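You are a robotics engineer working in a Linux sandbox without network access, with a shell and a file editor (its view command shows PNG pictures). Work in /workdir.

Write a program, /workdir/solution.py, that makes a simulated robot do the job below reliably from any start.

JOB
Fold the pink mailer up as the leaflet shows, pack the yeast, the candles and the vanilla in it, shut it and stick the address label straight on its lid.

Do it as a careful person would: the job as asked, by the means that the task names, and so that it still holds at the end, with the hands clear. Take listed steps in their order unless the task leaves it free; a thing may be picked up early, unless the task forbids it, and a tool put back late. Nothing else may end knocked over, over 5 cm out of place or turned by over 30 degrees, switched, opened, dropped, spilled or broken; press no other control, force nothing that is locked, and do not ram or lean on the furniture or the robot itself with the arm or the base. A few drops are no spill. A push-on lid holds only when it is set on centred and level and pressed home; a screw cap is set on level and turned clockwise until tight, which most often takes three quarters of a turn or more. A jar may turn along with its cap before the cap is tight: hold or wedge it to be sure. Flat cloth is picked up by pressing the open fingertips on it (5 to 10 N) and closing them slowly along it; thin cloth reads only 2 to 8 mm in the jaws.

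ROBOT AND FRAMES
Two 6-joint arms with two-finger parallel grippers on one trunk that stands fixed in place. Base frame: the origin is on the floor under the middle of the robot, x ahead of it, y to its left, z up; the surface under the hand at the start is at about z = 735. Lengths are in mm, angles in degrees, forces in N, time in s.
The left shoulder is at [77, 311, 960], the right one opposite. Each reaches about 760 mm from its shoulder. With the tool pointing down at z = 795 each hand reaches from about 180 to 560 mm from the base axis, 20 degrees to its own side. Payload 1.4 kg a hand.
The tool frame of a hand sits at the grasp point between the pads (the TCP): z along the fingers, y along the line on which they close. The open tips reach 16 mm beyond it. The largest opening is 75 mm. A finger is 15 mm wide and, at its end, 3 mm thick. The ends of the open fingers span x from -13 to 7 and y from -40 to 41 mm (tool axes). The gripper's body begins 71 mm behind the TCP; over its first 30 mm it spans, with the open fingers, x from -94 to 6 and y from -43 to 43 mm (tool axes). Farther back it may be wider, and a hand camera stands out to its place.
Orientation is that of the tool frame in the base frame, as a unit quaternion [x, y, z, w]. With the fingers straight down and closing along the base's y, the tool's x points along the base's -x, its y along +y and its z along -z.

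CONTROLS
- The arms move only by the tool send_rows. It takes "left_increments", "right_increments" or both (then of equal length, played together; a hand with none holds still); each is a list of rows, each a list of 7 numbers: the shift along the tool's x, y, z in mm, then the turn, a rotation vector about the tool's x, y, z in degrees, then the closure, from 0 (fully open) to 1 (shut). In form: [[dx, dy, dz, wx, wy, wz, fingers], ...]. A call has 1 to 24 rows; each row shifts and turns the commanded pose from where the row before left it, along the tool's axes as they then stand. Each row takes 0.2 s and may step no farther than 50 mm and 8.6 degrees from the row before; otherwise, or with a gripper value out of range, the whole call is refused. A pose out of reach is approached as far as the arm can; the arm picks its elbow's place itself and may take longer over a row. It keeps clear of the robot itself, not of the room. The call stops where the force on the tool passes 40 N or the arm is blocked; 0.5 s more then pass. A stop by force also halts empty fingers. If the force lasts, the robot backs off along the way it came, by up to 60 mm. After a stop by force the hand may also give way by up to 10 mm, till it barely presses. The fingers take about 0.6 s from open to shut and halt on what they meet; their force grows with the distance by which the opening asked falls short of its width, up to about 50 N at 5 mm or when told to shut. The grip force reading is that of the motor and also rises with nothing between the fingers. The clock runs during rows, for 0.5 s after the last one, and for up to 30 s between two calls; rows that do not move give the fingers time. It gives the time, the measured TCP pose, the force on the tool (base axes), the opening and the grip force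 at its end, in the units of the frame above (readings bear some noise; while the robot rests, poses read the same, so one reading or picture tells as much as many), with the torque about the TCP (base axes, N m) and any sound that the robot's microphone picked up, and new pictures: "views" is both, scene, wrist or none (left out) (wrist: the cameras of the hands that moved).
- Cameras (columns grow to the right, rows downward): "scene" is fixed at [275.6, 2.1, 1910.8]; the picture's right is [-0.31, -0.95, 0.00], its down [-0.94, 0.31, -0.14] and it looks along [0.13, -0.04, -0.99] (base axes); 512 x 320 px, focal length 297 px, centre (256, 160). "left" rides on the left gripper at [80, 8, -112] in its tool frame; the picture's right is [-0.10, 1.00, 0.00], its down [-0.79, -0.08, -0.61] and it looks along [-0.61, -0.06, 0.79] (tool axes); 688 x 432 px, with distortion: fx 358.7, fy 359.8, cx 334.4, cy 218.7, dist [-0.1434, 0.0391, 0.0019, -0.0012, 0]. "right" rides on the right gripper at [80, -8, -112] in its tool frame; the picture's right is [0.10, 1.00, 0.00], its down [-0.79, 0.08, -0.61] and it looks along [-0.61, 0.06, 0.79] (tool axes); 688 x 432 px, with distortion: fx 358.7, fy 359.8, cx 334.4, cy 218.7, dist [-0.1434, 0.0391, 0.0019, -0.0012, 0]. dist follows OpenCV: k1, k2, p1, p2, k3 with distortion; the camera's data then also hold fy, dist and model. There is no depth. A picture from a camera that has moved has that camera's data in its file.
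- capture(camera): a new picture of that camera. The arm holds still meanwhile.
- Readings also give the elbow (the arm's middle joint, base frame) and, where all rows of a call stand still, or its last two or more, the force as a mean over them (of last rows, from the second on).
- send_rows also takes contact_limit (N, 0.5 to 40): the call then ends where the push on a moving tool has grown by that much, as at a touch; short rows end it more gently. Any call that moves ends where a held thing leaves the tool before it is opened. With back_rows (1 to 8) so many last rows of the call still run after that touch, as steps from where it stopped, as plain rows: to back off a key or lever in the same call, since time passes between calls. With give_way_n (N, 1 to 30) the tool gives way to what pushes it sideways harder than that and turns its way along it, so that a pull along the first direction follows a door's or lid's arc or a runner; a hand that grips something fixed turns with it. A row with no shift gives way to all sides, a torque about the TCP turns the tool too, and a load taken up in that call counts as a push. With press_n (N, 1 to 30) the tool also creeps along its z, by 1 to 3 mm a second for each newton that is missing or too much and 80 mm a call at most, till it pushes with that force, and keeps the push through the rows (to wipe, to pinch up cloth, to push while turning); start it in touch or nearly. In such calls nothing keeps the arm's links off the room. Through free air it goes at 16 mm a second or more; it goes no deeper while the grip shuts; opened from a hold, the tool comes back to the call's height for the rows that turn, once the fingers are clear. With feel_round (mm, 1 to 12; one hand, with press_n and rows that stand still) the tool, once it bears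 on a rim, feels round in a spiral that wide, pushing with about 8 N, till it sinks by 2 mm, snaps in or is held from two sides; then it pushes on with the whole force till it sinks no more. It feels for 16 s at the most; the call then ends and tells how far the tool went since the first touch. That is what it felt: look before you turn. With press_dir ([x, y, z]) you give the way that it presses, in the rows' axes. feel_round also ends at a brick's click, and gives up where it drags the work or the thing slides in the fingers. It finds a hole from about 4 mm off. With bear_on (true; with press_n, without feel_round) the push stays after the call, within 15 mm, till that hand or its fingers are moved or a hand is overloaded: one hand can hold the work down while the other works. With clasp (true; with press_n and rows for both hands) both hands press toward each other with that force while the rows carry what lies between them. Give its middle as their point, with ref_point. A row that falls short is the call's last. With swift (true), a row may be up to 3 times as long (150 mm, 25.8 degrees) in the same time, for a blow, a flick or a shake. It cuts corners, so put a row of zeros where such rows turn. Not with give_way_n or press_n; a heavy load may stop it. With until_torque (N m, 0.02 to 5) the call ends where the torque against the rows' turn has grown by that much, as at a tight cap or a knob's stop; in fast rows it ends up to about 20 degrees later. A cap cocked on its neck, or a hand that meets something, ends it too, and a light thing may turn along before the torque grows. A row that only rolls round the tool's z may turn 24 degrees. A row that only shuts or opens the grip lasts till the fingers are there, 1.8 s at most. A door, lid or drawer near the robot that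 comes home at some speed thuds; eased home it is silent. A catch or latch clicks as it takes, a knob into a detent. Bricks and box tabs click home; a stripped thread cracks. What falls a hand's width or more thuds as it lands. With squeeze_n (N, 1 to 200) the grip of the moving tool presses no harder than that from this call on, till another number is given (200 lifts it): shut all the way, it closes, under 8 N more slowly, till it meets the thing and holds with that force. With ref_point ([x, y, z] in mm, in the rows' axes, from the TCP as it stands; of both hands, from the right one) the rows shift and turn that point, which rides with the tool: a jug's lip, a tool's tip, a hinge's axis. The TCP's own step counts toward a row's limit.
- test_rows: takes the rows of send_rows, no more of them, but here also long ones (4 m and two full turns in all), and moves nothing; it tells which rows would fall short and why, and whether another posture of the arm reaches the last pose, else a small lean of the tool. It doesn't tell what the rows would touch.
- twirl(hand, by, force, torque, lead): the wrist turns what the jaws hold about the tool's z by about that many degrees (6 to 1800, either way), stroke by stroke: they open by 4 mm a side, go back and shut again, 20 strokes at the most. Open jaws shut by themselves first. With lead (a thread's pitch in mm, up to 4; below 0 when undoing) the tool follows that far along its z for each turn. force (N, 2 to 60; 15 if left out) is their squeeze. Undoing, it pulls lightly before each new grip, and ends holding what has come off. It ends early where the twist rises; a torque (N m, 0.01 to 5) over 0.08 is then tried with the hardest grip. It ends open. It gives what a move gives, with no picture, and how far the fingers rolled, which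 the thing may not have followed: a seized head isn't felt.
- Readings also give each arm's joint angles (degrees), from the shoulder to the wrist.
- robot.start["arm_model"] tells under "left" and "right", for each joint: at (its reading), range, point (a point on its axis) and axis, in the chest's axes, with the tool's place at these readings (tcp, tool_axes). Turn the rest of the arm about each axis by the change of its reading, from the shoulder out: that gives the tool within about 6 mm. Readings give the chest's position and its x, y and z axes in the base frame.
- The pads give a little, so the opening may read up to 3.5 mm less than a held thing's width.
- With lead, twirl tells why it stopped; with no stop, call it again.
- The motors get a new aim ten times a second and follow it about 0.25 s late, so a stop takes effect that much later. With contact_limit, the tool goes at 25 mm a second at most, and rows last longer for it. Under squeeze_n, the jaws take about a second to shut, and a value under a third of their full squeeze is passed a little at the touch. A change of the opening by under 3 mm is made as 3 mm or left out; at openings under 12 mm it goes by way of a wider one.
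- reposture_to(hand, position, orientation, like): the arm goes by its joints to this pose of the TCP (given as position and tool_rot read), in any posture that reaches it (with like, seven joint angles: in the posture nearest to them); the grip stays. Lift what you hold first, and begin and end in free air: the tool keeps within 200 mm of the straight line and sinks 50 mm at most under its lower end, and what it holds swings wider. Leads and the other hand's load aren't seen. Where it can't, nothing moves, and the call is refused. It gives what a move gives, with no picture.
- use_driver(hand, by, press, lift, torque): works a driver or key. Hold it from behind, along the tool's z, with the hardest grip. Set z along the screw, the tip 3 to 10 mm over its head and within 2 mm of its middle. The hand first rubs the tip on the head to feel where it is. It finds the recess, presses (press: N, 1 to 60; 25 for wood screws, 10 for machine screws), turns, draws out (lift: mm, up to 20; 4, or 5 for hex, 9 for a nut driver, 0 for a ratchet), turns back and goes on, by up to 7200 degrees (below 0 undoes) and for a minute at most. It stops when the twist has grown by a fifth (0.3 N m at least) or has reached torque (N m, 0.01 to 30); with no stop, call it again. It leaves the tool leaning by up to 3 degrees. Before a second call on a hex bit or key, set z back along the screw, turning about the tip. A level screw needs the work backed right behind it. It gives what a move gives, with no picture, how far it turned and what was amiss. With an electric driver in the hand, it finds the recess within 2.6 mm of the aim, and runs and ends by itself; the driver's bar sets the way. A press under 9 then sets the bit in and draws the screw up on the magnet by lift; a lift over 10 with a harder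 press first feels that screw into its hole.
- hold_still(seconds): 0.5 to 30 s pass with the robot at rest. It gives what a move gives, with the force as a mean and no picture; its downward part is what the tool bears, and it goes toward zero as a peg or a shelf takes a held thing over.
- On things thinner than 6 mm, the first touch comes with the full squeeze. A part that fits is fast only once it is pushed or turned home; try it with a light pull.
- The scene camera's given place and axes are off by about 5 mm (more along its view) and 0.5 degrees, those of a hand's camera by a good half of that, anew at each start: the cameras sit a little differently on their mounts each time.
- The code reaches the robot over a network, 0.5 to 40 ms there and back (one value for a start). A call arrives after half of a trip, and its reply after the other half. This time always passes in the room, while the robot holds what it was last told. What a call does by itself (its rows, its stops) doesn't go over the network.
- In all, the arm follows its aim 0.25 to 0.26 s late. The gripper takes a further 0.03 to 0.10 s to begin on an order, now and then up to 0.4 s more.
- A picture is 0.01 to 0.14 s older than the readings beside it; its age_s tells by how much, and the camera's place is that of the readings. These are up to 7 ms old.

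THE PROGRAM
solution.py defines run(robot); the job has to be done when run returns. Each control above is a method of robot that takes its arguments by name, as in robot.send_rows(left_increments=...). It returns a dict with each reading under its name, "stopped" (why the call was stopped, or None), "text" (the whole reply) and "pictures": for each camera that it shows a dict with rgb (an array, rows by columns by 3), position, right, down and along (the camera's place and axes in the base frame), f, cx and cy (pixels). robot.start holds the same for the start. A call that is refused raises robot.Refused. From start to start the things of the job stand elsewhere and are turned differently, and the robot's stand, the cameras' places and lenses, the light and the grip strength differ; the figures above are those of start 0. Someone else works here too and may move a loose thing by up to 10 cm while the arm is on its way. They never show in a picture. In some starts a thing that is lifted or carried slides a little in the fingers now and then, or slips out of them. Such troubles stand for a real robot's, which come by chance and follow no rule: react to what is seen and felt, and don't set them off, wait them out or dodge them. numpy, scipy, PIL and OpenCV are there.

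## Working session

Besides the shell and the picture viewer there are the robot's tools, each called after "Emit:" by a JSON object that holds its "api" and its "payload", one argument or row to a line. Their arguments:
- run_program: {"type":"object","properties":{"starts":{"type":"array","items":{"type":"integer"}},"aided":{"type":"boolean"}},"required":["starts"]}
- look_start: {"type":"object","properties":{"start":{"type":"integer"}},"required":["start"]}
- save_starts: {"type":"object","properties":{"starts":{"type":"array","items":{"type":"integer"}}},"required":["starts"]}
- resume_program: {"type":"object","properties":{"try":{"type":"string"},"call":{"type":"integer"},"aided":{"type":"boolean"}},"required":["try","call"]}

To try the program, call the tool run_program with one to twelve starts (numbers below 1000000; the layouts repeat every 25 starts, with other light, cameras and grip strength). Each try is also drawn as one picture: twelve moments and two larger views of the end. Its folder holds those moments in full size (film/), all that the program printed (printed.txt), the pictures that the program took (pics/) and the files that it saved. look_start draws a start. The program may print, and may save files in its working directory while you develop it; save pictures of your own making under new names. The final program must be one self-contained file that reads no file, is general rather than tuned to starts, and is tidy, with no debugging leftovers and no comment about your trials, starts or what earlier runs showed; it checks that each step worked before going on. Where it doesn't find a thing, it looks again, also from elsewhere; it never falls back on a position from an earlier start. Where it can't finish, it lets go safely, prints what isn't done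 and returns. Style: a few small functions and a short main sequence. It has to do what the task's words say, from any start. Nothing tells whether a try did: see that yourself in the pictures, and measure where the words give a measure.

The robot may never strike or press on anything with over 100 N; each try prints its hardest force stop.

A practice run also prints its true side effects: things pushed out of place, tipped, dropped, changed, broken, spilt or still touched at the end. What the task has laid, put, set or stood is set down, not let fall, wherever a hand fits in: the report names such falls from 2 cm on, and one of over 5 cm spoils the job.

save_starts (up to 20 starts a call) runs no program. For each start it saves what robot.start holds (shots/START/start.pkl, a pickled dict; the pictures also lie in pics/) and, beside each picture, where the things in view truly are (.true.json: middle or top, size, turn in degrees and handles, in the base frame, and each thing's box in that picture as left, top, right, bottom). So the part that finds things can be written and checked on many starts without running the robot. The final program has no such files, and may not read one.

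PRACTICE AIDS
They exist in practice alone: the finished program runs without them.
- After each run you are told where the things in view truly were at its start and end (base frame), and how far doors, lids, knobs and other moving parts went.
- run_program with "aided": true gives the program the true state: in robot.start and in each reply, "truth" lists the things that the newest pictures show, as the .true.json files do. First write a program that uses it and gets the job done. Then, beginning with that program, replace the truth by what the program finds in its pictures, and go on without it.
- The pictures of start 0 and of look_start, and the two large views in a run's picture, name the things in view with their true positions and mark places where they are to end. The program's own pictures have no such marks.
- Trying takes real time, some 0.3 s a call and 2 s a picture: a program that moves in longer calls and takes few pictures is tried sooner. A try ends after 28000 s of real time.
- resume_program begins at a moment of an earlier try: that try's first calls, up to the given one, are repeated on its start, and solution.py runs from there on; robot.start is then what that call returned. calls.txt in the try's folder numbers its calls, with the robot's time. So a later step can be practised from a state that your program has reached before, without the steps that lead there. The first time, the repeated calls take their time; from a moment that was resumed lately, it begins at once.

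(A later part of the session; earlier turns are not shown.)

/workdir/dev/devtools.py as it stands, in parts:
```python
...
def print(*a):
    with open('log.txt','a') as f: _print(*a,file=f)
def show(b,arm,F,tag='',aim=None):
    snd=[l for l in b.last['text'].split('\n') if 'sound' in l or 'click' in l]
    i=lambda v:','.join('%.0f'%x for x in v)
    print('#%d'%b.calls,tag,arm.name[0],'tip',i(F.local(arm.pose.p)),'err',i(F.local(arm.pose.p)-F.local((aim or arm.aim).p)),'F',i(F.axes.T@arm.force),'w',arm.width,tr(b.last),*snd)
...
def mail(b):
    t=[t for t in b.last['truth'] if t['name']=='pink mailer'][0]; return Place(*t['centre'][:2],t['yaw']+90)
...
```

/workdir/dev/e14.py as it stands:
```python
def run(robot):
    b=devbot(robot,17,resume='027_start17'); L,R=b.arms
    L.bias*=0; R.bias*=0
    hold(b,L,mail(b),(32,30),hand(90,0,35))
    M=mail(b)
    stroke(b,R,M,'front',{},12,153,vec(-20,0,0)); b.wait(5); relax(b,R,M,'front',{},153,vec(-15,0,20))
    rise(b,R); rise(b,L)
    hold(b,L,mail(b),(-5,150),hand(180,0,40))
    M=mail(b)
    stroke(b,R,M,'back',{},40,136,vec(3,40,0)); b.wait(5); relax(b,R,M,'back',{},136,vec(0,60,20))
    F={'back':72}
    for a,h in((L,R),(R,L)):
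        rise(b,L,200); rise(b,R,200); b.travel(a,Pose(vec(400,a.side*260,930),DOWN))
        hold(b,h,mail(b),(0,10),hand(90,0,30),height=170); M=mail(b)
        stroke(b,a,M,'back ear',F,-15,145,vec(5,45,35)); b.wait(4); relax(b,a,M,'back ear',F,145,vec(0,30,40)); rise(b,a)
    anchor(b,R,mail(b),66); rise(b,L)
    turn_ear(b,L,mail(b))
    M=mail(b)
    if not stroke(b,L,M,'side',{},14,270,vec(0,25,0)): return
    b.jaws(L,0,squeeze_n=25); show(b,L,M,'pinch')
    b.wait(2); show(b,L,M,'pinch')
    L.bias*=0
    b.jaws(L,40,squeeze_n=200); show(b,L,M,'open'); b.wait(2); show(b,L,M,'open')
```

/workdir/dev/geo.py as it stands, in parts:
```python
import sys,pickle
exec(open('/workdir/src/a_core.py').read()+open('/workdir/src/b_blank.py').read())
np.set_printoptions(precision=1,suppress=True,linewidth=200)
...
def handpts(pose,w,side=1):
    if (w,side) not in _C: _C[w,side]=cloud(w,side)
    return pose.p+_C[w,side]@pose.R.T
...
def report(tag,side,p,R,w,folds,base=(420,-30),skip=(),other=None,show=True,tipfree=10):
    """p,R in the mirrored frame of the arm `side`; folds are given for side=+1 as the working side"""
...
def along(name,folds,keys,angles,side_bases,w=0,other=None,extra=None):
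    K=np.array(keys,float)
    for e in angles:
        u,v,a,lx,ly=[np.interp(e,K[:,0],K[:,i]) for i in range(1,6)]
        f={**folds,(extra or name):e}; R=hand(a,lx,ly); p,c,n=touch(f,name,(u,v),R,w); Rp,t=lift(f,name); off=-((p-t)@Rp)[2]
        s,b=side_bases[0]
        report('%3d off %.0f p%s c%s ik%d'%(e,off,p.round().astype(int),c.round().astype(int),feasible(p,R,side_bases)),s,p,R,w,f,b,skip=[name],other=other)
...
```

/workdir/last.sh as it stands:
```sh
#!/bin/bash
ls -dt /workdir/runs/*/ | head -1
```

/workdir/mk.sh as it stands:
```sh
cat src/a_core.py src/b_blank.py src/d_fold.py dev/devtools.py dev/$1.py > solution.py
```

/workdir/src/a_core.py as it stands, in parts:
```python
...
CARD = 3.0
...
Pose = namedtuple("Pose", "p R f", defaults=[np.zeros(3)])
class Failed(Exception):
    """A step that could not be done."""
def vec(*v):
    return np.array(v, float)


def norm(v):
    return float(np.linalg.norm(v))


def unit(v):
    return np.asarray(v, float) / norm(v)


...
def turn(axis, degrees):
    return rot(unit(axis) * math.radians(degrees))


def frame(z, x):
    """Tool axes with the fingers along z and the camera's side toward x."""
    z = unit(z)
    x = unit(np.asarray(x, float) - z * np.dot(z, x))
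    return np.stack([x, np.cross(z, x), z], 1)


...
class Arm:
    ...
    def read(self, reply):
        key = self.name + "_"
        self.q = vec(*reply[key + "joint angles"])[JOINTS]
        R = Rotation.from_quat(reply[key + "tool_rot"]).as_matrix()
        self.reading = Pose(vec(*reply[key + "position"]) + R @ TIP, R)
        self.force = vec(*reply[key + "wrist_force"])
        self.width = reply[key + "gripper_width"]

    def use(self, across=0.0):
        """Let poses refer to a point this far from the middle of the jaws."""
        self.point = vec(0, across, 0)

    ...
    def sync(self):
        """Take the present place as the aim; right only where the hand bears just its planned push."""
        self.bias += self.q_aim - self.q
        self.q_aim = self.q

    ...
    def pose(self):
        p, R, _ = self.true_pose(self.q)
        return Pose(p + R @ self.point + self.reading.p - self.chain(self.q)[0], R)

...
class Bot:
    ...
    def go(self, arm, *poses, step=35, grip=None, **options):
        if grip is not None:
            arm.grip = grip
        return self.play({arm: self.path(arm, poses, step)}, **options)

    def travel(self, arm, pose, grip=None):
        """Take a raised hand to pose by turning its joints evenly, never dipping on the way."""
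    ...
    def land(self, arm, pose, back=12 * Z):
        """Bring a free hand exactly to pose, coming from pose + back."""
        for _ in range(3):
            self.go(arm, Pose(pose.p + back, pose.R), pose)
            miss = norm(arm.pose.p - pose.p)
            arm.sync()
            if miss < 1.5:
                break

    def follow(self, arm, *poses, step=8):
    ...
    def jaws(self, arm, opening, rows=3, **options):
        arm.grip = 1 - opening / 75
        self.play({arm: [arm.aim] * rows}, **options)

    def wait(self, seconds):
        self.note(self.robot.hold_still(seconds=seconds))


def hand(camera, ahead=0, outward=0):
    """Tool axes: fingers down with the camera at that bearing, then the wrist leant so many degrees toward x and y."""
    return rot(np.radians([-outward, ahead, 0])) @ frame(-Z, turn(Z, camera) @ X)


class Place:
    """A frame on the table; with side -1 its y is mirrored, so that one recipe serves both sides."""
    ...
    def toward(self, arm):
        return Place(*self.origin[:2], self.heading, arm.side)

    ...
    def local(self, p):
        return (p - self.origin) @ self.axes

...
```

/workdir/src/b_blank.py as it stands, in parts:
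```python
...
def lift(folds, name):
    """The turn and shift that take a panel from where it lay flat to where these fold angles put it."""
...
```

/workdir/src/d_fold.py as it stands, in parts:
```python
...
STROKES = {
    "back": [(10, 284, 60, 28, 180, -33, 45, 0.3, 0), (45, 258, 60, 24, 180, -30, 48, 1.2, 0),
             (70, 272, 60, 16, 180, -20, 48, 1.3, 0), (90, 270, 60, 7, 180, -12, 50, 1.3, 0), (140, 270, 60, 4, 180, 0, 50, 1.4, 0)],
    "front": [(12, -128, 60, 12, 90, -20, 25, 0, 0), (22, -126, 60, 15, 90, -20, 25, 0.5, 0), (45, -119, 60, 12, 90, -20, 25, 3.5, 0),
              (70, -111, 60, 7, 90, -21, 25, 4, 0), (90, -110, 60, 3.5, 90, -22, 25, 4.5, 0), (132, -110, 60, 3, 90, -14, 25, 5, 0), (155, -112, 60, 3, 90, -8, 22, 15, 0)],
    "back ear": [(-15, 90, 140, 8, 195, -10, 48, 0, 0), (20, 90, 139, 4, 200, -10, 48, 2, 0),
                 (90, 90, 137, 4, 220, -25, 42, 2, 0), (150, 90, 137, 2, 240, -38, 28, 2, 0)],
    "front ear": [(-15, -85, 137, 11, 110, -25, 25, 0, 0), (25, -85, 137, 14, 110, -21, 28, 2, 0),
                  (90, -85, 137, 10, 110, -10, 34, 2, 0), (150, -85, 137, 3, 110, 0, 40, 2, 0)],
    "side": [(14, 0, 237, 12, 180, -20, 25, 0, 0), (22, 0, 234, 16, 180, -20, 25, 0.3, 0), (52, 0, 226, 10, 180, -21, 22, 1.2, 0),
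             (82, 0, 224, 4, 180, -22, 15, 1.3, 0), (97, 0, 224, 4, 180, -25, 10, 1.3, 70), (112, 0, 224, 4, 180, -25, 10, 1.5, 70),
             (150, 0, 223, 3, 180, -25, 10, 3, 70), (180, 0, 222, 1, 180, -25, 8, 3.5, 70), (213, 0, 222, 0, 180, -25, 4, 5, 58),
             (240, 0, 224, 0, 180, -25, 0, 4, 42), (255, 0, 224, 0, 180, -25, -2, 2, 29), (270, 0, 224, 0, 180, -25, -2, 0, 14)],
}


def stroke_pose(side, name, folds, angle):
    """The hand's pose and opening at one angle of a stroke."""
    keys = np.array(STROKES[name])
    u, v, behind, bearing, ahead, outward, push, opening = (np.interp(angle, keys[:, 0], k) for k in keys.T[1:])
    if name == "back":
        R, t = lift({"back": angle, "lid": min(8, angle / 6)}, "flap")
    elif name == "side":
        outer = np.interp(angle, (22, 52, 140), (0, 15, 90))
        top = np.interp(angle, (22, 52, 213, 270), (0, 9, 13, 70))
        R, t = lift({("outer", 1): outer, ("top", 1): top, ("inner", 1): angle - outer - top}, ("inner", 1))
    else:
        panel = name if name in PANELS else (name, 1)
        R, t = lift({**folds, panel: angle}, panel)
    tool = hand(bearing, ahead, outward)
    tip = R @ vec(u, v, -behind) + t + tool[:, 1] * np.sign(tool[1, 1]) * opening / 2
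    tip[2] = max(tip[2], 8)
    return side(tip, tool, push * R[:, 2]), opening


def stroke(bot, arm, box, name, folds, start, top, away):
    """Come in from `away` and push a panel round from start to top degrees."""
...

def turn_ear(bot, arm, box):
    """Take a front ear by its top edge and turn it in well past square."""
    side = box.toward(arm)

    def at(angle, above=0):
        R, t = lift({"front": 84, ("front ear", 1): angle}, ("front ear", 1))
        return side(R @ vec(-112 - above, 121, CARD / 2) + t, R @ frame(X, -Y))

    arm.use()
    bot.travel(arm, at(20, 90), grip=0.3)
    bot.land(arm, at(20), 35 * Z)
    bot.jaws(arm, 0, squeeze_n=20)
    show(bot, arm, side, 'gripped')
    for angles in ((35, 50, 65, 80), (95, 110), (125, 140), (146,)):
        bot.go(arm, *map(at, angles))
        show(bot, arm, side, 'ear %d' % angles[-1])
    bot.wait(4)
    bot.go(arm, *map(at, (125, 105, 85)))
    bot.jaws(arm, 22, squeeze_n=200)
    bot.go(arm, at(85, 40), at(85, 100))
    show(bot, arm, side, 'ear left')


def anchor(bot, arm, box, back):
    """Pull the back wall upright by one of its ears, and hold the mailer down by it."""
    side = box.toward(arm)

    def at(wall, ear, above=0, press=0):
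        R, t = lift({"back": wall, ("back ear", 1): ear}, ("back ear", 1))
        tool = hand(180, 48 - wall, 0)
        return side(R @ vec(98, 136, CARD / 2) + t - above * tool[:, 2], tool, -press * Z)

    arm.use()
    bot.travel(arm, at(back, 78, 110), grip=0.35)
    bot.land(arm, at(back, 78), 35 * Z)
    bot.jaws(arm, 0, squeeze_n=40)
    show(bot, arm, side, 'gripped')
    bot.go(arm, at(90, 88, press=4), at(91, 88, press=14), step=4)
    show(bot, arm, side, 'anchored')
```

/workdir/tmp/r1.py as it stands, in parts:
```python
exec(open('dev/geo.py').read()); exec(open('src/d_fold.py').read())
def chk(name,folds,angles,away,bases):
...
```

```bash
cd /workdir && cat $(./last.sh)/log.txt | grep -v -E "back ear (-1|11|25|38|51|65|78|91|105|118|131|145) |side (26|39|52|65|78|90|103|116|129) | ear (80|110|140) |front ([0-9][0-9]|1[01][0-9]) |back [0-9]" | cut -c1-170
```

```text
resume 157.9 157.9
#83 front 127 r tip -32,57,45 err 4,-3,2 F -5,-1,2 w 0.0 M421,-37,736 y3 t0 B=39 F=125
#84 front 140 r tip -23,58,38 err 3,-2,1 F -6,0,6 w 0.0 M421,-37,736 y3 t0 B=39 F=137 eLF=-4 eRF=-4
#85 front 153 r tip -18,57,33 err 1,-3,4 F -9,1,16 w 0.0 M421,-37,736 y3 t0 B=39 F=146 eLF=-22 eRF=-22
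#86 front 153 r tip -17,58,31 err 2,-2,3 F -7,-1,15 w 0.0 M421,-37,736 y3 t0 B=39 F=148 eLF=-30 eRF=-30
#87 front 153 r tip -16,58,29 err 3,-2,1 F -6,-2,16 w 0.0 M421,-37,736 y3 t0 B=39 F=151 eLF=-40 eRF=-40
#90 front left r tip -92,60,72 err 2,-0,4 F 3,-0,-1 w 0.0 M421,-37,736 y3 t0 B=39 F=92 eLF=-36 eRF=-36
#110 back left r tip 147,122,216 err 1,2,2 F -5,-0,-2 w 0.0 M421,-37,736 y3 t0 F=92 Li=21 eLF=-36
#136 back ear left l tip 33,144,78 err 0,1,-3 F 1,-1,-1 w 0.0 M421,-31,736 y6 t0 B=64 F=92 Li=21 eLB=81 eLF=-36 eRF=-36
#163 back ear left r tip 36,142,82 err 3,-1,1 F 1,0,-2 w 0.0 M421,-31,736 y6 t0 B=63 F=92 Ri=21 eLB=81 eLF=-36 eRB=83 eRF=-36
#167 gripped r tip 38,101,49 err -2,-4,-2 F -1,-1,0 w 2.3 M422,-32,736 y5 t0 B=64 F=92 Ri=21 eLB=81 eLF=-36 eRB=88 eRF=-36
#168 anchored r tip 20,96,38 err -0,-0,1 F -2,1,18 w 2.3 M422,-32,736 y5 t0 B=88 F=92 Ri=21 eLB=81 eLF=-36 eRB=90 eRF=-36
#175 gripped l tip -55,121,36 err -6,4,-9 F -2,1,7 w 2.5 M422,-32,736 y5 t0 B=92 Li=21 eLB=81 eLF=19 eRB=89 eRF=-36
#179 ear 146 l tip -44,75,42 err 8,2,-12 F -1,0,-2 w 2.3 M425,-30,738 y3 t1 B=92 F=82 Ri=21 eLB=81 eLF=142 eRB=89 eRF=-35
#183 ear left l tip -44,96,147 err 7,-2,-7 F 1,-1,0 w 22.3 M424,-30,737 y4 t0 B=92 F=82 Ri=21 eLF=82 eRB=89 eRF=-36
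#196 side 142 l tip 2,96,103 err 1,1,-3 F -1,2,1 w 69.7 M424,-30,737 y4 t0 B=92 Ri=21 eLB=81 eLF=82 eRB=89 eRF=-36 lid=-3
#197 side 154 l tip -2,90,95 err -4,2,-2 F 0,0,1 w 69.7 M424,-30,737 y4 t0 B=92 Ri=21 eLB=81 eLF=82 eRB=89 eRF=-36
#198 side 167 l tip -1,91,82 err -2,6,-4 F -1,-0,-0 w 69.7 M424,-30,737 y4 t0 B=92 Ri=21 eLB=81 eLF=82 eRB=89 eRF=-36
#199 side 180 l tip -2,88,73 err -3,5,-2 F -2,1,0 w 69.7 M424,-30,736 y4 t0 B=92 Ri=21 eLB=81 eLF=82 eRB=89 eRF=-36
#200 side 193 l tip 6,88,67 err 5,6,2 F -2,1,2 w 66.8 M424,-30,736 y4 t0 B=92 eLB=81 eLF=82 eRB=89 eRF=-36
#201 side 206 l tip -4,87,50 err -4,5,-6 F -0,1,1 w 60.7 M424,-30,736 y4 t0 B=92 eLB=81 eLF=82 eRB=89 eRF=-36
#202 side 218 l tip -2,92,43 err -3,8,-3 F -1,1,-0 w 54.7 M424,-30,736 y4 t0 B=92 eLB=81 eLF=82 eRB=89 eRF=-36
#203 side 231 l tip 1,86,40 err 1,0,2 F -1,1,1 w 48.8 M424,-30,737 y4 t0 B=92 eLB=81 eLF=82 eRB=89 eRF=-36
#204 side 244 l tip 1,86,37 err 1,-3,5 F -2,1,0 w 40.0 M424,-30,736 y4 t0 F=82 eLB=81 eLF=82 eRB=89 eRF=-36
#205 side 244 l tip 3,88,31 err 3,-1,0 F -1,-0,1 w 37.1 M424,-30,736 y4 t0 B=92 F=82 eLB=81 eLF=82 eRB=89 eRF=-36
#206 side 257 l tip 1,89,30 err 1,-4,4 F -2,2,1 w 27.2 M424,-30,737 y4 t0 B=92 eLB=81 eLF=82 eRB=89 eRF=-36
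#207 side 257 l tip 1,91,27 err 1,-2,1 F 1,0,0 w 27.2 M424,-30,737 y4 t0 B=92 F=82 eLB=81 eLF=82 eRB=89 eRF=-36
#208 side 270 l tip 2,92,24 err 2,-5,1 F 0,-0,0 w 15.7 M424,-31,736 y4 t0 B=92 F=82 eLB=86 eLF=86 eRB=89 eRF=-36
#209 side 270 l tip 2,92,24 err 2,-5,0 F -1,2,-0 w 15.7 M424,-31,737 y4 t0 B=92 F=82 eLB=86 eLF=86 eRB=89 eRF=-36
#210 side 270 l tip 1,94,26 err 1,-3,3 F -2,1,-1 w 15.5 M424,-31,737 y4 t0 B=92 F=82 eLB=86 eLF=85 eRB=89 eRF=-36
#211 pinch l tip 1,98,26 err 0,3,-0 F -1,2,1 w 2.9 M424,-31,737 y4 t0 B=92 Li=21 eLB=87 eLF=87 eRB=89 eRF=-36
#212 pinch l tip 1,98,26 err 0,3,-0 F -1,2,1 w 2.9 M424,-31,737 y4 t0 B=92 Li=21 eLB=87 eLF=87 eRB=89 eRF=-36
#213 open l tip 1,99,26 err 0,5,-0 F -2,0,-0 w 40.0 M424,-31,736 y4 t0 B=92 Li=21 eLB=87 eLF=82 eRB=89 eRF=-36
#214 open l tip 1,99,26 err 0,5,-0 F -2,-0,0 w 40.0 M424,-31,736 y4 t0 B=92 Li=21 eLB=87 eLF=82 eRB=89 eRF=-36
```

```bash
cd /workdir
cat > tmp/r4.py <<'E'
exec(open('dev/geo.py').read()); exec(open('src/d_fold.py').read())
def mir(P): return P*[1,-1,1]
other=mir(handpts(Pose(vec(0,10,3),hand(90,0,30)),0))
for B in (62,72):
  along('back ear'and('back ear',1),{'back':B,'front':88},[(90,90,137,220,-25,42),(150,90,139,240,-38,28),(162,90,140,245,-38,24)],[140,150,160],[(1,(400,-30)),(-1,(400,-30))],other=other)
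other=mir(handpts(Pose(vec(20,96,38),hand(180,-42,0)),3))
for e in(20,90,146,158):
    f={'front':87,'back':90,('back ear',1):90,('front ear',1):e}
    R,t=lift(f,('front ear',1)); R0=frame(X,-Y)
    report('e%d'%(e),1,R@vec(-114,128,1.5)+t,R@R0,3 if e>20 else 50,f,(400,-30),skip=[('front ear',1)],other=other)
E
python3 tmp/r4.py
```

```text
140 off 1 p[48 63 41] c[ 92 143   1] ik31 miss 0 q [ 25  36 130 -33  78  86] marg 31@5 wrist [338 186 939] back:24 front ear+:29 other:31
150 off 1 p[53 58 38] c[ 94 132   1] ik28 miss 0 q [ 26  37 130 -35  83  90] marg 28@5 wrist [333 174 936] back:19 other:20 front ear+:30
160 off 2 p[58 54 35] c[ 94 133   2] ik24 miss 0 q [ 28  37 128 -32  86  94] marg 24@5 wrist [334 159 939] other:9 back:14 wing+:27
140 off 2 p[41 64 38] c[ 92 143   2] ik31 miss 0 q [ 25  36 132 -35  79  86] marg 31@5 wrist [331 187 936] wing+:21 front ear+:22 back:24
150 off 2 p[47 58 36] c[ 93 131   2] ik28 miss 0 q [ 27  37 132 -36  83  90] marg 28@5 wrist [326 174 934] back:18 wing+:20 front ear+:23
160 off 3 p[52 54 35] c[ 93 132   3] ik24 miss 0 q [ 28  37 130 -33  87  94] marg 24@5 wrist [327 160 938] other:12 back:13 wing+:18
e20 miss 0 q [ 29  24 116  36  91  99] marg 19@5 wrist [ 350  139 1035] back ear+:36 front:37 wing+:52
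e90 miss 0 q [34 39 91 47 92 34] marg 41@3 wrist [ 402   65 1038] lid:0 wing+:0 back ear+:24
e146 miss 0 q [ 44  42  85  49  92 -12] marg 38@3 wrist [ 367    0 1036] front:7 other:20 lid:21
e158 miss 0 q [ 46  41  87  48  92 -22] marg 39@3 wrist [ 352   -8 1035] front:2 other:16 lid:40
```

```bash
cd /workdir && python3 - <<'E'
s=open('/workdir/src/d_fold.py').read()
s=s.replace("(150, 90, 137, 2, 240, -38, 28, 2, 0)]","(150, 90, 139, 2, 240, -38, 28, 2, 0), (160, 90, 140, 2, 244, -38, 25, 2, 0)]")
s=s.replace("(155, -112, 60, 3, 90, -8, 22, 15, 0)]","(150, -112, 60, 3, 90, -8, 22, 11, 0)]")
a=s.index('    "front ear": [');b=s.index('}\n',a)
s=s[:a]+'''    "side": [(14, 0, 237, 12, 180, -20, 25, 0, 0), (22, 0, 234, 16, 180, -20, 25, 0.3, 0), (52, 0, 226, 10, 180, -21, 22, 1.2, 0),
             (82, 0, 224, 4, 180, -22, 15, 1.3, 0), (97, 0, 224, 4, 180, -25, 10, 1.3, 72), (128, 0, 224, 4, 180, -25, 14, 2, 72),
             (154, 0, 224, 3, 180, -25, 22, 3, 72), (167, 0, 224, 2, 180, -25, 24, 3, 62), (180, 0, 223, 1, 180, -25, 22, 3.5, 59),
             (213, 0, 222, 0, 180, -25, 10, 5, 50), (240, 0, 224, 0, 180, -25, 2, 4, 38), (255, 0, 224, 0, 180, -25, -2, 2, 27),
             (270, 0, 224, 0, 180, -25, -2, 0, 14)],
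'''+s[b:]
s=s.replace("outer = np.interp(angle, (22, 52, 140), (0, 15, 90))","outer = np.interp(angle, (22, 52, 128), (0, 17, 90))")
s=s.replace("    return side(tip, tool, push * R[:, 2]), opening","    pull = np.interp(angle, (110, 140, 215, 250), (0, 2, 2, 0)) if name == \"side\" else 0\n    return side(tip, tool, push * R[:, 2] - pull * Y), opening")
a=s.index('def turn_ear');b=s.index('def anchor')
s=s[:a]+'''def turn_ear(bot, arm, box):
    """Take a front ear by its top edge and turn it in well past square."""
    side = box.toward(arm)

    def at(angle, above=0):
        R, t = lift({"front": 87, ("front ear", 1): angle}, ("front ear", 1))
        tool = lift({"front": 87, ("front ear", 1): max(angle, 30)}, ("front ear", 1))[0] @ turn(Z, 10) @ frame(X, -Y)
        return side(R @ vec(-114, 126, CARD / 2) + t + above * Z, tool)

    arm.use()
    bot.travel(arm, at(0, 90), grip=0.2)
    bot.land(arm, at(0), 35 * Z)
    bot.go(arm, at(30), at(30), at(30), step=6, grip=1, squeeze_n=20)
    show(bot, arm, side, 'gripped')
    bot.go(arm, *map(at, range(45, 157, 10)))
    bot.wait(4)
    show(bot, arm, side, 'turned')
    bot.go(arm, *map(at, (135, 115, 95)))
    bot.jaws(arm, 22, squeeze_n=200)
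    bot.go(arm, at(95, 40), at(95, 100))
    show(bot, arm, side, 'ear left')


'''+s[b:]
open('/workdir/src/d_fold.py','w').write(s)
s=open('/workdir/src/a_core.py').read()
s=s.replace("""            miss = norm(arm.pose.p - pose.p)
            arm.sync()
""","""            miss = norm(arm.pose.p - pose.p)
            if (arm.pose.p - pose.p) @ unit(back) > 7:
                raise Failed(f"the {arm.name} hand came down on something")
            arm.sync()
""")
open('/workdir/src/a_core.py','w').write(s)
s=open('/workdir/dev/e14.py').read()
s=s.replace("153","150").replace("-15,145","-15,157").replace("F,145","F,157").replace("(0,10)","(0,22)").replace("'back':72","'back':69")
open('/workdir/dev/e14.py','w').write(s)
E
sh mk.sh e14; python3 dev/dry.py 027_start17 66 421 -37 3 2>&1 | tail -4; cat > tmp/r5.py <<'E'
exec(open('dev/geo.py').read()); exec(open('src/d_fold.py').read())
other=handpts(Pose(vec(20,96,38),hand(180,-42,0)),3)*[1,-1,1]
pl=Place(0,0,0)
for a in (116,128,141,154,167,180,193,213,240):
    P,w=stroke_pose(pl,'side',{},a); outer=np.interp(a,(22,52,128),(0,17,90)); top=np.interp(a,(22,52,213,270),(0,9,13,70))
    f={'front':88,'back':90,('back ear',1):90,('front ear',1):90,('outer',1):outer,('top',1):top,('inner',1):a-outer-top}
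    p=pl.local(P.p); d=P.R[:,1]*np.sign(P.R[1,1])*w/2
    report('%d in%s out%s'%(a,(p-d).round(),(p+d).round()),1,p,P.R,round(w),f,(400,-36),other=other)
E
python3 tmp/r5.py | sed 's/miss.*wrist//'
```

```text
dry ok, t=372 calls 208
116 in[  0.  95. 123.] out[  3. 165. 108.]  [ 341  147 1087] inner+:4 flap:5 lid:28
128 in[  0.  70. 120.] out[  4. 140. 103.]  [ 341  129 1081] flap:0 inner+:6 lid:21
141 in[  0.  61. 113.] out[  5. 129.  91.]  [ 342  136 1066] flap:0 inner+:8 lid:14
154 in[  0.  54. 103.] out[  6. 120.  77.]  [ 344  144 1049] flap:0 wing+:6 lid:8
167 in[ 0. 49. 92.] out[  5. 105.  68.]  [ 344  142 1035] lid:0 flap:0 wing+:0
180 in[ 0. 48. 80.] out[  5. 102.  58.]  [ 343  132 1028] lid:0 wing+:0 flap:2
193 in[ 0. 49. 68.] out[  4. 102.  53.]  [ 342  113 1026] lid:0 wing+:1 outer+:3
213 in[ 0. 55. 52.] out[  2. 105.  44.]  [ 340   87 1021] lid:0 wing+:0 inner+:5
240 in[ 0. 67. 33.] out[  0. 105.  32.]  [ 338   59 1009] lid:0 wing+:0 inner+:3
```

```bash
cd /workdir && python3 - <<'E'
import re
s=open('/workdir/src/d_fold.py').read()
a=s.index('    "side": [');b=s.index('}\n',a)
t=re.sub(r'\((\d+), 0, ',r'(\1, -10, ',s[a:b]).replace('180, -25,','180, -29,')
open('/workdir/src/d_fold.py','w').write(s[:a]+t+s[b:])
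E
python3 tmp/r5.py | sed 's/miss.*wrist//' | cut -c40-; sh mk.sh e14; python3 dev/dry.py 027_start17 66 421 -37 3 2>&1 | tail -4
```

```text
9.]  [ 314  147 1082] inner+:4 flap:17 lid:42
3.]  [ 315  129 1076] inner+:6 flap:17 lid:35
1.]  [ 316  135 1062] inner+:7 flap:16 lid:28
7.]  [ 318  143 1044] inner+:9 flap:15 wing+:17
8.]  [ 318  141 1031] wing+:8 top+:8 inner+:8
9.]  [ 317  131 1023] outer+:4 top+:6 inner+:7
3.]  [ 315  112 1021] outer+:3 inner+:6 top+:6
4.]  [ 313   87 1016] inner+:5 outer+:6 top+:9
2.]  [ 312   59 1004] inner+:3 outer+:6 top+:7
dry ok, t=372 calls 208
```

Emit:
{"api": "resume_program", "payload": {
  "try": "027_start17",
  "call": 66,
  "aided": true
}}

```text
start 17: the program ran to its end; ended at 388 s after 143 calls; force stops 0; side effects: mo box left side is still touched; mo box left inner is still touched; mo box front is still touched; picture: runs/038_start17/film.png
truly, at the start (base frame, mm): pink mailer middle [386.0, -38.0, 736.0], turned -91.0 degrees; yeast middle [507.0, 184.0, 745.0], turned 140.0 degrees; pink mailer inside top [390.0, -38.0, 738.0], turned -91.0 degrees; candles middle [479.0, 285.0, 744.0], turned 82.0 degrees; vanilla middle [474.0, 392.0, 744.0], turned 102.0 degrees; address label middle [432.0, -404.0, 810.0], turned -98.0 degrees; pink mailer left inner wall middle [389.0, 170.0, 736.0], turned to 0.0 degrees (shut 90.0, open 0.0); pink mailer left wall top middle [388.0, 133.0, 736.0], turned to 0.0 degrees (shut 90.0, open 0.0); pink mailer left outer wall middle [388.0, 95.0, 736.0], turned to 0.0 degrees (shut 90.0, open 0.0); pink mailer left front ear middle [293.0, 86.0, 736.0], turned to -0.0 degrees (shut 90.0, open 0.0); pink mailer left back ear middle [482.0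, 83.0, 736.0], turned to 0.0 degrees (shut 90.0, open 0.0); label feeder middle [472.0, -409.0, 772.0], turned -98.0 degrees; pink mailer left lid wing middle [578.0, 72.0, 736.0], turned to 0.0 degrees (shut 90.0, open 0.0); pink mailer front wall middle [290.0, -37.0, 736.0], turned to 0.0 degrees (shut 90.0, open 0.0); pink mailer back wall middle [482.0, -40.0, 736.0], turned to -0.0 degrees (shut 90.0, open 0.0); pink mailer right inner wall middle [383.0, -246.0, 736.0], turned to 0.0 degrees (shut 90.0, open 0.0)
truly, at the end (base frame, mm): pink mailer middle [421.0, -35.0, 736.0], turned -87.0 degrees; yeast middle [511.0, 185.0, 745.0], turned 140.0 degrees; pink mailer inside top [425.0, -34.0, 738.0], turned -87.0 degrees; candles middle [479.0, 285.0, 744.0], turned 82.0 degrees; vanilla middle [474.0, 392.0, 744.0], turned 102.0 degrees; address label middle [432.0, -404.0, 810.0], turned -98.0 degrees; pink mailer left inner wall middle [417.0, 48.0, 780.0], turned to 134.9 degrees (shut 90.0, open 0.0); pink mailer left outer wall middle [416.0, 63.0, 771.0], turned to 90.4 degrees (shut 90.0, open 0.0); pink mailer left front ear middle [380.0, 59.0, 772.0], turned to 89.9 degrees (shut 90.0, open 0.0); pink mailer left wall top middle [416.0, 62.0, 809.0], turned to 23.7 degrees (shut 90.0, open 0.0); pink mailer right outer wall middle [428.0, -167.0, 737.0], turned to 0.3 degrees (shut 90.0, open 0.0); pink mailer right front ear middle [357.0, -160.0, 769.0], turned to -13.4 degrees (shut 90.0, open 0.0); pink mailer right wall top middle [429.0, -205.0, 737.0], turned to 0.3 degrees (shut 90.0, open 0.0); pink mailer front wall middle [357.0, -38.0, 771.0], turned to 85.7 degrees (shut 90.0, open 0.0); pink mailer right inner wall middle [431.0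, -240.0, 749.0], turned to 20.8 degrees (shut 90.0, open 0.0); pink mailer left back ear middle [506.0, 92.0, 752.0], turned to -1.5 degrees (shut 90.0, open 0.0)
truly, parts that move: pink mailer left inner wall turns from 90 (shut) to 0 (open) degrees: 0 at the start, 0 to 139.7 on the way, 134.9 at the end; pink mailer left wall top turns from 90 (shut) to 0 (open) degrees: 0 at the start, 0 to 23.7 on the way, 23.7 at the end; pink mailer left outer wall turns from 90 (shut) to 0 (open) degrees: 0 at the start, 0 to 90.4 on the way, 90.4 at the end; pink mailer left front ear turns from 90 (shut) to 0 (open) degrees: -0 at the start, -28.9 to 154.2 on the way, 89.9 at the end; pink mailer left back ear turns from 90 (shut) to 0 (open) degrees: 0 at the start, -1.6 to 0 on the way, -1.5 at the end; pink mailer left lid wing turns from 90 (shut) to 0 (open) degrees: 0 at the start, 0 to 0 on the way, -0 at the end; pink mailer front wall turns from 90 (shut) to 0 (open) degrees: 0 at the start, 0 to 147.4 on the way, 85.7 at the end; pink mailer back wall turns from 90 (shut) to 0 (open) degrees: -0 at the start, -0 to 39.1 on the way, 29.9 at the end
```

```bash
cd /workdir && cat $(./last.sh)/log.txt | grep -v -E "back ear (-?[0-9]|[0-9][0-9]|1[0-4][0-9]) |side (26|52|78|90|103|116) |front ([0-9][0-9]|1[012][0-9]) |back [0-9]" | cut -c1-170
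```

```text
resume 157.9 157.9
#84 front 137 r tip -27,60,37 err 1,-0,-1 F -5,0,3 w 0.0 M421,-37,736 y3 t0 B=39 F=135
#85 front 150 r tip -23,60,34 err -3,-0,4 F -6,-1,11 w 0.0 M421,-37,736 y3 t0 B=39 F=141 eLF=-11 eRF=-11
#86 front 150 r tip -21,60,32 err -1,-0,2 F -7,0,12 w 0.0 M421,-37,736 y3 t0 B=39 F=144 eLF=-18 eRF=-18
#87 front 150 r tip -21,60,30 err -1,-0,-0 F -8,0,14 w 0.0 M421,-37,736 y3 t0 B=39 F=146 eLF=-25 eRF=-25
#88 front 150 r tip -20,60,30 err 0,-0,-1 F -5,-1,14 w 0.0 M421,-37,736 y3 t0 B=39 F=147 eLF=-28 eRF=-28
#91 front left r tip -97,59,68 err -1,-1,1 F 1,-0,-2 w 0.0 M421,-37,736 y3 t0 B=39 F=87 eLF=-14 eRF=-14
#112 back left r tip 147,121,214 err 1,1,1 F -0,-1,0 w 0.0 M421,-37,737 y3 t0 B=36 F=87 Li=21 eLF=-14
#134 back ear 157 l tip 52,58,34 err -0,2,-1 F -1,2,1 w 0.0 M421,-37,736 y3 t0 B=30 F=87 eLF=-14 eRF=-14
#135 back ear 157 l tip 53,54,35 err 1,-1,-1 F -1,0,1 w 0.0 M421,-37,736 y3 t0 B=30 F=87 eLF=-14 eRF=-14
#136 back ear 157 l tip 52,56,35 err -1,1,-1 F 1,-1,-2 w 0.0 M421,-37,736 y3 t0 B=30 F=87 eLF=-14 eRF=-14
#139 back ear left l tip 32,138,78 err -2,0,-5 F 2,-1,-1 w 0.0 M421,-37,736 y3 t0 B=30 F=87 Li=21 eLF=-14 eRF=-14
#162 back ear 157 r tip 56,57,36 err 3,2,0 F -1,0,1 w 0.0 M421,-37,736 y3 t0 B=29 F=87 eLF=-13 eRF=-13
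#163 back ear 157 r tip 53,56,36 err 0,1,1 F 1,-0,0 w 0.0 M421,-37,736 y3 t0 B=29 F=87 eLF=-13 eRF=-13
#164 back ear 157 r tip 52,55,34 err -0,0,-1 F -1,1,1 w 0.0 M421,-37,736 y3 t0 B=29 F=87 eLF=-13 eRF=-13
#167 back ear left r tip 33,136,81 err -0,-1,-1 F 1,-0,-1 w 0.0 M421,-37,736 y3 t0 B=29 F=87 Ri=21 eLF=-13 eRF=-13
#171 gripped r tip 38,104,47 err -3,0,-3 F -0,-0,1 w 0.0 M421,-37,736 y3 t0 B=29 F=87 Ri=21 eLF=-13 eRF=-13
#172 anchored r tip -14,107,13 err -33,10,-25 F 0,2,16 w 0.0 M421,-37,736 y3 t0 B=29 F=86 Ri=21 eLF=-13 eRF=-13
#179 gripped l tip -53,125,54 err -4,3,-1 F -1,-0,-0 w 37.3 M421,-37,737 y3 t0 F=86 Li=21 Ri=21 eLF=2 eRF=-13
#182 turned l tip -49,63,57 err 2,-4,2 F 1,-2,-2 w 2.2 M421,-35,737 y3 t0 B=30 F=86 Ri=21 eLF=154 eRF=-13
#185 ear left l tip -28,94,155 err 6,2,-0 F -1,1,-2 w 22.1 M421,-35,737 y3 t0 B=30 F=86 Li=21 Ri=21 eLF=90 eRF=-13
#190 side 39 l tip -8,225,42 err 2,1,2 F 1,1,-1 w 0.0 M421,-35,737 y3 t0 F=86 Li=31 Lo=4 Lt=5 Ri=21 eLF=90 eRF=-13
#192 side 65 l tip -8,191,83 err 2,-2,0 F 2,1,-2 w 0.0 M421,-35,737 y3 t0 F=86 Li=41 Lo=20 Lt=11 Ri=21 eLF=90 eRF=-13
#197 side 129 l tip -8,102,112 err -0,-3,1 F -1,2,-1 w 72.0 M421,-35,737 y3 t0 F=86 Li=35 Lo=89 Lt=8 Ri=21 eLF=90 eRF=-13
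#198 side 142 l tip -8,91,101 err -1,-4,0 F 1,0,1 w 71.8 M421,-35,737 y3 t0 F=86 Li=42 Lo=90 Lt=12 Ri=21 eLF=90 eRF=-13
#199 side 154 l tip -8,84,91 err -1,-2,2 F 1,1,3 w 72.0 M421,-35,737 y3 t0 F=86 Li=50 Lo=90 Lt=13 Ri=21 eLF=90 eRF=-13
#200 side 167 l tip -9,78,78 err -2,1,-1 F 2,-1,3 w 63.4 M421,-35,736 y3 t0 F=86 Li=65 Lo=90 Lt=14 Ri=21 eLF=90 eRF=-13
#201 side 180 l tip -9,79,65 err -1,4,-4 F -2,2,2 w 59.6 M421,-35,736 y3 t0 F=86 Li=85 Lo=89 Lt=13 Ri=21 eLF=90 eRF=-13
#202 side 193 l tip -9,83,58 err -1,8,-3 F -1,1,2 w 55.4 M421,-35,736 y3 t0 F=86 Li=102 Lo=86 Lt=13 Ri=21 eLF=90 eRF=-13
#203 side 206 l tip -10,83,50 err -1,5,-3 F -2,1,2 w 51.7 M421,-35,737 y3 t0 F=86 Li=116 Lo=84 Lt=11 Ri=21 eLF=89 eRF=-13
#204 side 218 l tip -8,80,48 err 1,-1,4 F -1,-1,2 w 47.7 M421,-35,736 y3 t0 F=86 Li=118 Lo=85 Lt=10 Ri=21 eLF=89 eRF=-13
#205 side 231 l tip -8,88,32 err 1,4,-5 F -0,-1,1 w 41.9 M421,-35,737 y3 t0 F=86 Li=140 Lo=90 Lt=10 Ri=21 eLF=90 eRF=-13
#206 side 244 l tip -8,86,34 err 2,-1,3 F -0,-2,1 w 35.3 M421,-35,737 y3 t0 F=86 Li=140 Lo=90 Lt=11 Ri=21 eLF=90 eRF=-13
#207 side 257 l tip -7,87,32 err 3,-5,6 F -1,0,1 w 26.1 M421,-35,737 y3 t0 F=86 Li=137 Lo=90 Lt=20 Ri=21 eLF=90 eRF=-13
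#208 side 257 l tip -7,88,31 err 4,-4,4 F 0,-3,3 w 25.6 M421,-35,736 y3 t0 F=86 Li=135 Lo=90 Lt=23 Ri=21 eLF=90 eRF=-13
#209 side 257 l tip -7,89,30 err 3,-3,3 F -3,1,6 w 25.6 M421,-35,737 y3 t0 F=86 Li=135 Lo=90 Lt=24 Ri=21 eLF=90 eRF=-13
```

```bash
cd /workdir && grep -E "back [0-9]" runs/038_start17/log.txt | head -6| cut -c1-150; echo; grep -E "back [0-9]" runs/037_start17/log.txt | head -4 | cut -c1-150; python3 - <<'E'
from PIL import Image
import glob
fs=sorted(glob.glob('/workdir/runs/038_start17/film/*')); print([f[-11:] for f in fs])
E
```

```text
#100 back 53 r tip 180,60,164 err -5,-0,1 F 5,-1,-1 w 0.0 M421,-37,737 y3 t0 F=87 Li=21 eLF=-14
#101 back 67 r tip 140,58,193 err -1,-2,-3 F 5,-1,-1 w 0.0 M421,-37,737 y3 t0 B=36 F=87 Li=21 eLF=-14
#102 back 81 r tip 87,62,209 err 1,2,-1 F 3,-0,-1 w 0.0 M421,-37,737 y3 t0 B=36 F=87 Li=21 eLF=-14
#103 back 94 r tip 30,60,205 err -3,0,-3 F 1,1,-0 w 0.0 M421,-37,737 y3 t0 B=36 F=87 Li=21 eLF=-14
#104 back 108 r tip -14,60,195 err 2,0,-0 F 2,0,0 w 0.0 M421,-37,737 y3 t0 B=36 F=87 Li=21 eLF=-14 eRF=-14
#105 back 122 r tip -60,62,171 err 1,2,0 F 1,1,0 w 0.0 M421,-37,737 y3 t0 B=36 F=87 Li=21 eLF=-14 eRF=-14

#99 back 53 r tip 182,63,164 err -3,3,1 F 5,3,1 w 0.0 M421,-37,742 y3 t3 F=92 Li=21 Lo=3 eLF=-36
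#100 back 67 r tip 137,58,190 err -4,-2,-6 F 3,1,0 w 0.0 M421,-37,744 y3 t4 F=92 Li=21 Lo=4 eLB=-3 eLF=-36 lid=2
#101 back 81 r tip 85,56,211 err -1,-4,1 F 1,0,-0 w 0.0 M421,-37,745 y3 t5 F=92 Li=21 Lo=5 eLB=-5 eLF=-36 lid=5
#102 back 94 r tip 31,59,208 err -1,-1,0 F 1,0,-2 w 0.0 M421,-37,743 y3 t4 F=92 Li=21 Lo=4 eLB=-5 eLF=-36 lid=6
['00_152s.png', '01_172s.png', '02_181s.png', '03_206s.png', '04_217s.png', '05_244s.png', '06_258s.png', '07_290s.png', '08_306s.png', '09_341s.png', '10_359s.png', '11_388s.png']
```

```bash
cd /workdir
python3 - <<'E'
s=open('/workdir/src/d_fold.py').read()
s=s.replace("(10, 284, 60, 28, 180, -33, 45, 0.3, 0)","(10, 262, 60, 26, 180, -33, 46, 0.3, 0)")
open('/workdir/src/d_fold.py','w').write(s)
s=open('/workdir/dev/e14.py').read()
a=s.index("    L.bias*=0; R.bias");b=s.index("    M=mail(b)\n    stroke(b,R,M,'back'")
s=s[:a]+s[b:]
s=s.replace("027_start17","038_start17").replace("{},40,136,vec(3,40,0)","{},32,136,vec(0,40,0)")
s=s.replace("    if not stroke(b,L,M,'side',{},14,270,vec(0,25,0)): return","    if not stroke(b,L,M,'side',{},14,240,vec(0,25,0)): return\n    P=stroke_pose(M,'side',{},262)[0]; b.go(L,P,P,P,P,P,step=4,grip=1,squeeze_n=25); show(b,L,M,'pinch')")
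s=s.replace("b.jaws(L,0,squeeze_n=25)","b.jaws(L,0,squeeze_n=45)")
open('/workdir/dev/e14.py','w').write(s)
E
sh mk.sh e14; sed -n 92,99p runs/038_start17/calls.txt;  python3 dev/dry.py 038_start17 96 2>&1 | tail -4
```

```text
92 195.5 s send_rows
93 198.7 s send_rows
94 201.9 s send_rows
95 203.2 s send_rows
96 206.0 s send_rows
97 209.8 s send_rows
98 210.6 s send_rows
99 212.7 s send_rows
dry ok, t=378 calls 210
```

Emit:
{"api": "resume_program", "payload": {
  "try": "038_start17",
  "call": 96,
  "aided": true
}}

```text
start 17: the program ran to its end; ended at 400 s after 116 calls; force stops 0; side effects: mo box right back ear is still touched; mo box left inner is still touched; picture: runs/039_start17/film.png
truly, at the start (base frame, mm): pink mailer middle [386.0, -38.0, 736.0], turned -91.0 degrees; yeast middle [507.0, 184.0, 745.0], turned 140.0 degrees; pink mailer inside top [390.0, -38.0, 738.0], turned -91.0 degrees; candles middle [479.0, 285.0, 744.0], turned 82.0 degrees; vanilla middle [474.0, 392.0, 744.0], turned 102.0 degrees; address label middle [432.0, -404.0, 810.0], turned -98.0 degrees; pink mailer left inner wall middle [389.0, 170.0, 736.0], turned to 0.0 degrees (shut 90.0, open 0.0); pink mailer left wall top middle [388.0, 133.0, 736.0], turned to 0.0 degrees (shut 90.0, open 0.0); pink mailer left outer wall middle [388.0, 95.0, 736.0], turned to 0.0 degrees (shut 90.0, open 0.0); pink mailer left front ear middle [293.0, 86.0, 736.0], turned to -0.0 degrees (shut 90.0, open 0.0); pink mailer left back ear middle [482.0, 83.0, 736.0], turned to 0.0 degrees (shut 90.0, open 0.0); label feeder middle [472.0, -409.0, 772.0], turned -98.0 degrees; pink mailer left lid wing middle [578.0, 72.0, 736.0], turned to 0.0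 degrees (shut 90.0, open 0.0); pink mailer front wall middle [290.0, -37.0, 736.0], turned to 0.0 degrees (shut 90.0, open 0.0); pink mailer back wall middle [482.0, -40.0, 736.0], turned to -0.0 degrees (shut 90.0, open 0.0); pink mailer right inner wall middle [383.0, -246.0, 736.0], turned to 0.0 degrees (shut 90.0, open 0.0)
truly, at the end (base frame, mm): pink mailer middle [421.0, -32.0, 736.0], turned -87.0 degrees; yeast middle [511.0, 185.0, 745.0], turned 140.0 degrees; pink mailer inside top [425.0, -31.0, 738.0], turned -87.0 degrees; candles middle [479.0, 285.0, 744.0], turned 82.0 degrees; vanilla middle [474.0, 392.0, 744.0], turned 102.0 degrees; address label middle [432.0, -404.0, 810.0], turned -98.0 degrees; pink mailer left front ear middle [380.0, 61.0, 771.0], turned to 89.6 degrees (shut 90.0, open 0.0); pink mailer left outer wall middle [415.0, 67.0, 771.0], turned to 89.8 degrees (shut 90.0, open 0.0); pink mailer left inner wall middle [416.0, 53.0, 777.0], turned to 119.9 degrees (shut 90.0, open 0.0); pink mailer right back ear middle [460.0, -125.0, 769.0], turned to 88.1 degrees (shut 90.0, open 0.0); pink mailer left wall top middle [415.0, 64.0, 808.0], turned to 45.1 degrees (shut 90.0, open 0.0); pink mailer left back ear middle [448.0, 65.0, 769.0], turned to 89.6 degrees (shut 90.0, open 0.0); pink mailer right outer wall middle [429.0, -164.0, 737.0], turned to 0.1 degrees (shut 90.0, open 0.0); pink mailer right front ear middle [359.0, -157.0, 769.0], turned to -13.4 degrees (shut 90.0, open 0.0); pink mailer right wall top middle [431.0, -202.0, 737.0], turned to 0.3 degrees (shut 90.0, open 0.0); pink mailer front wall middle [358.0, -35.0, 771.0], turned to 86.8 degrees (shut 90.0, open 0.0)
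truly, parts that move: pink mailer left inner wall turns from 90 (shut) to 0 (open) degrees: 0 at the start, 0 to 140.8 on the way, 119.9 at the end; pink mailer left wall top turns from 90 (shut) to 0 (open) degrees: 0 at the start, 0 to 57.5 on the way, 45.1 at the end; pink mailer left outer wall turns from 90 (shut) to 0 (open) degrees: 0 at the start, 0 to 90.5 on the way, 89.8 at the end; pink mailer left front ear turns from 90 (shut) to 0 (open) degrees: -0 at the start, -28.9 to 153.1 on the way, 89.6 at the end; pink mailer left back ear turns from 90 (shut) to 0 (open) degrees: 0 at the start, -2.1 to 152.2 on the way, 89.6 at the end; pink mailer left lid wing turns from 90 (shut) to 0 (open) degrees: 0 at the start, -3.8 to 0 on the way, -2.7 at the end; pink mailer front wall turns from 90 (shut) to 0 (open) degrees: 0 at the start, 0 to 147.4 on the way, 86.8 at the end; pink mailer back wall turns from 90 (shut) to 0 (open) degrees: -0 at the start, -0 to 110.8 on the way, 92.2 at the end
```

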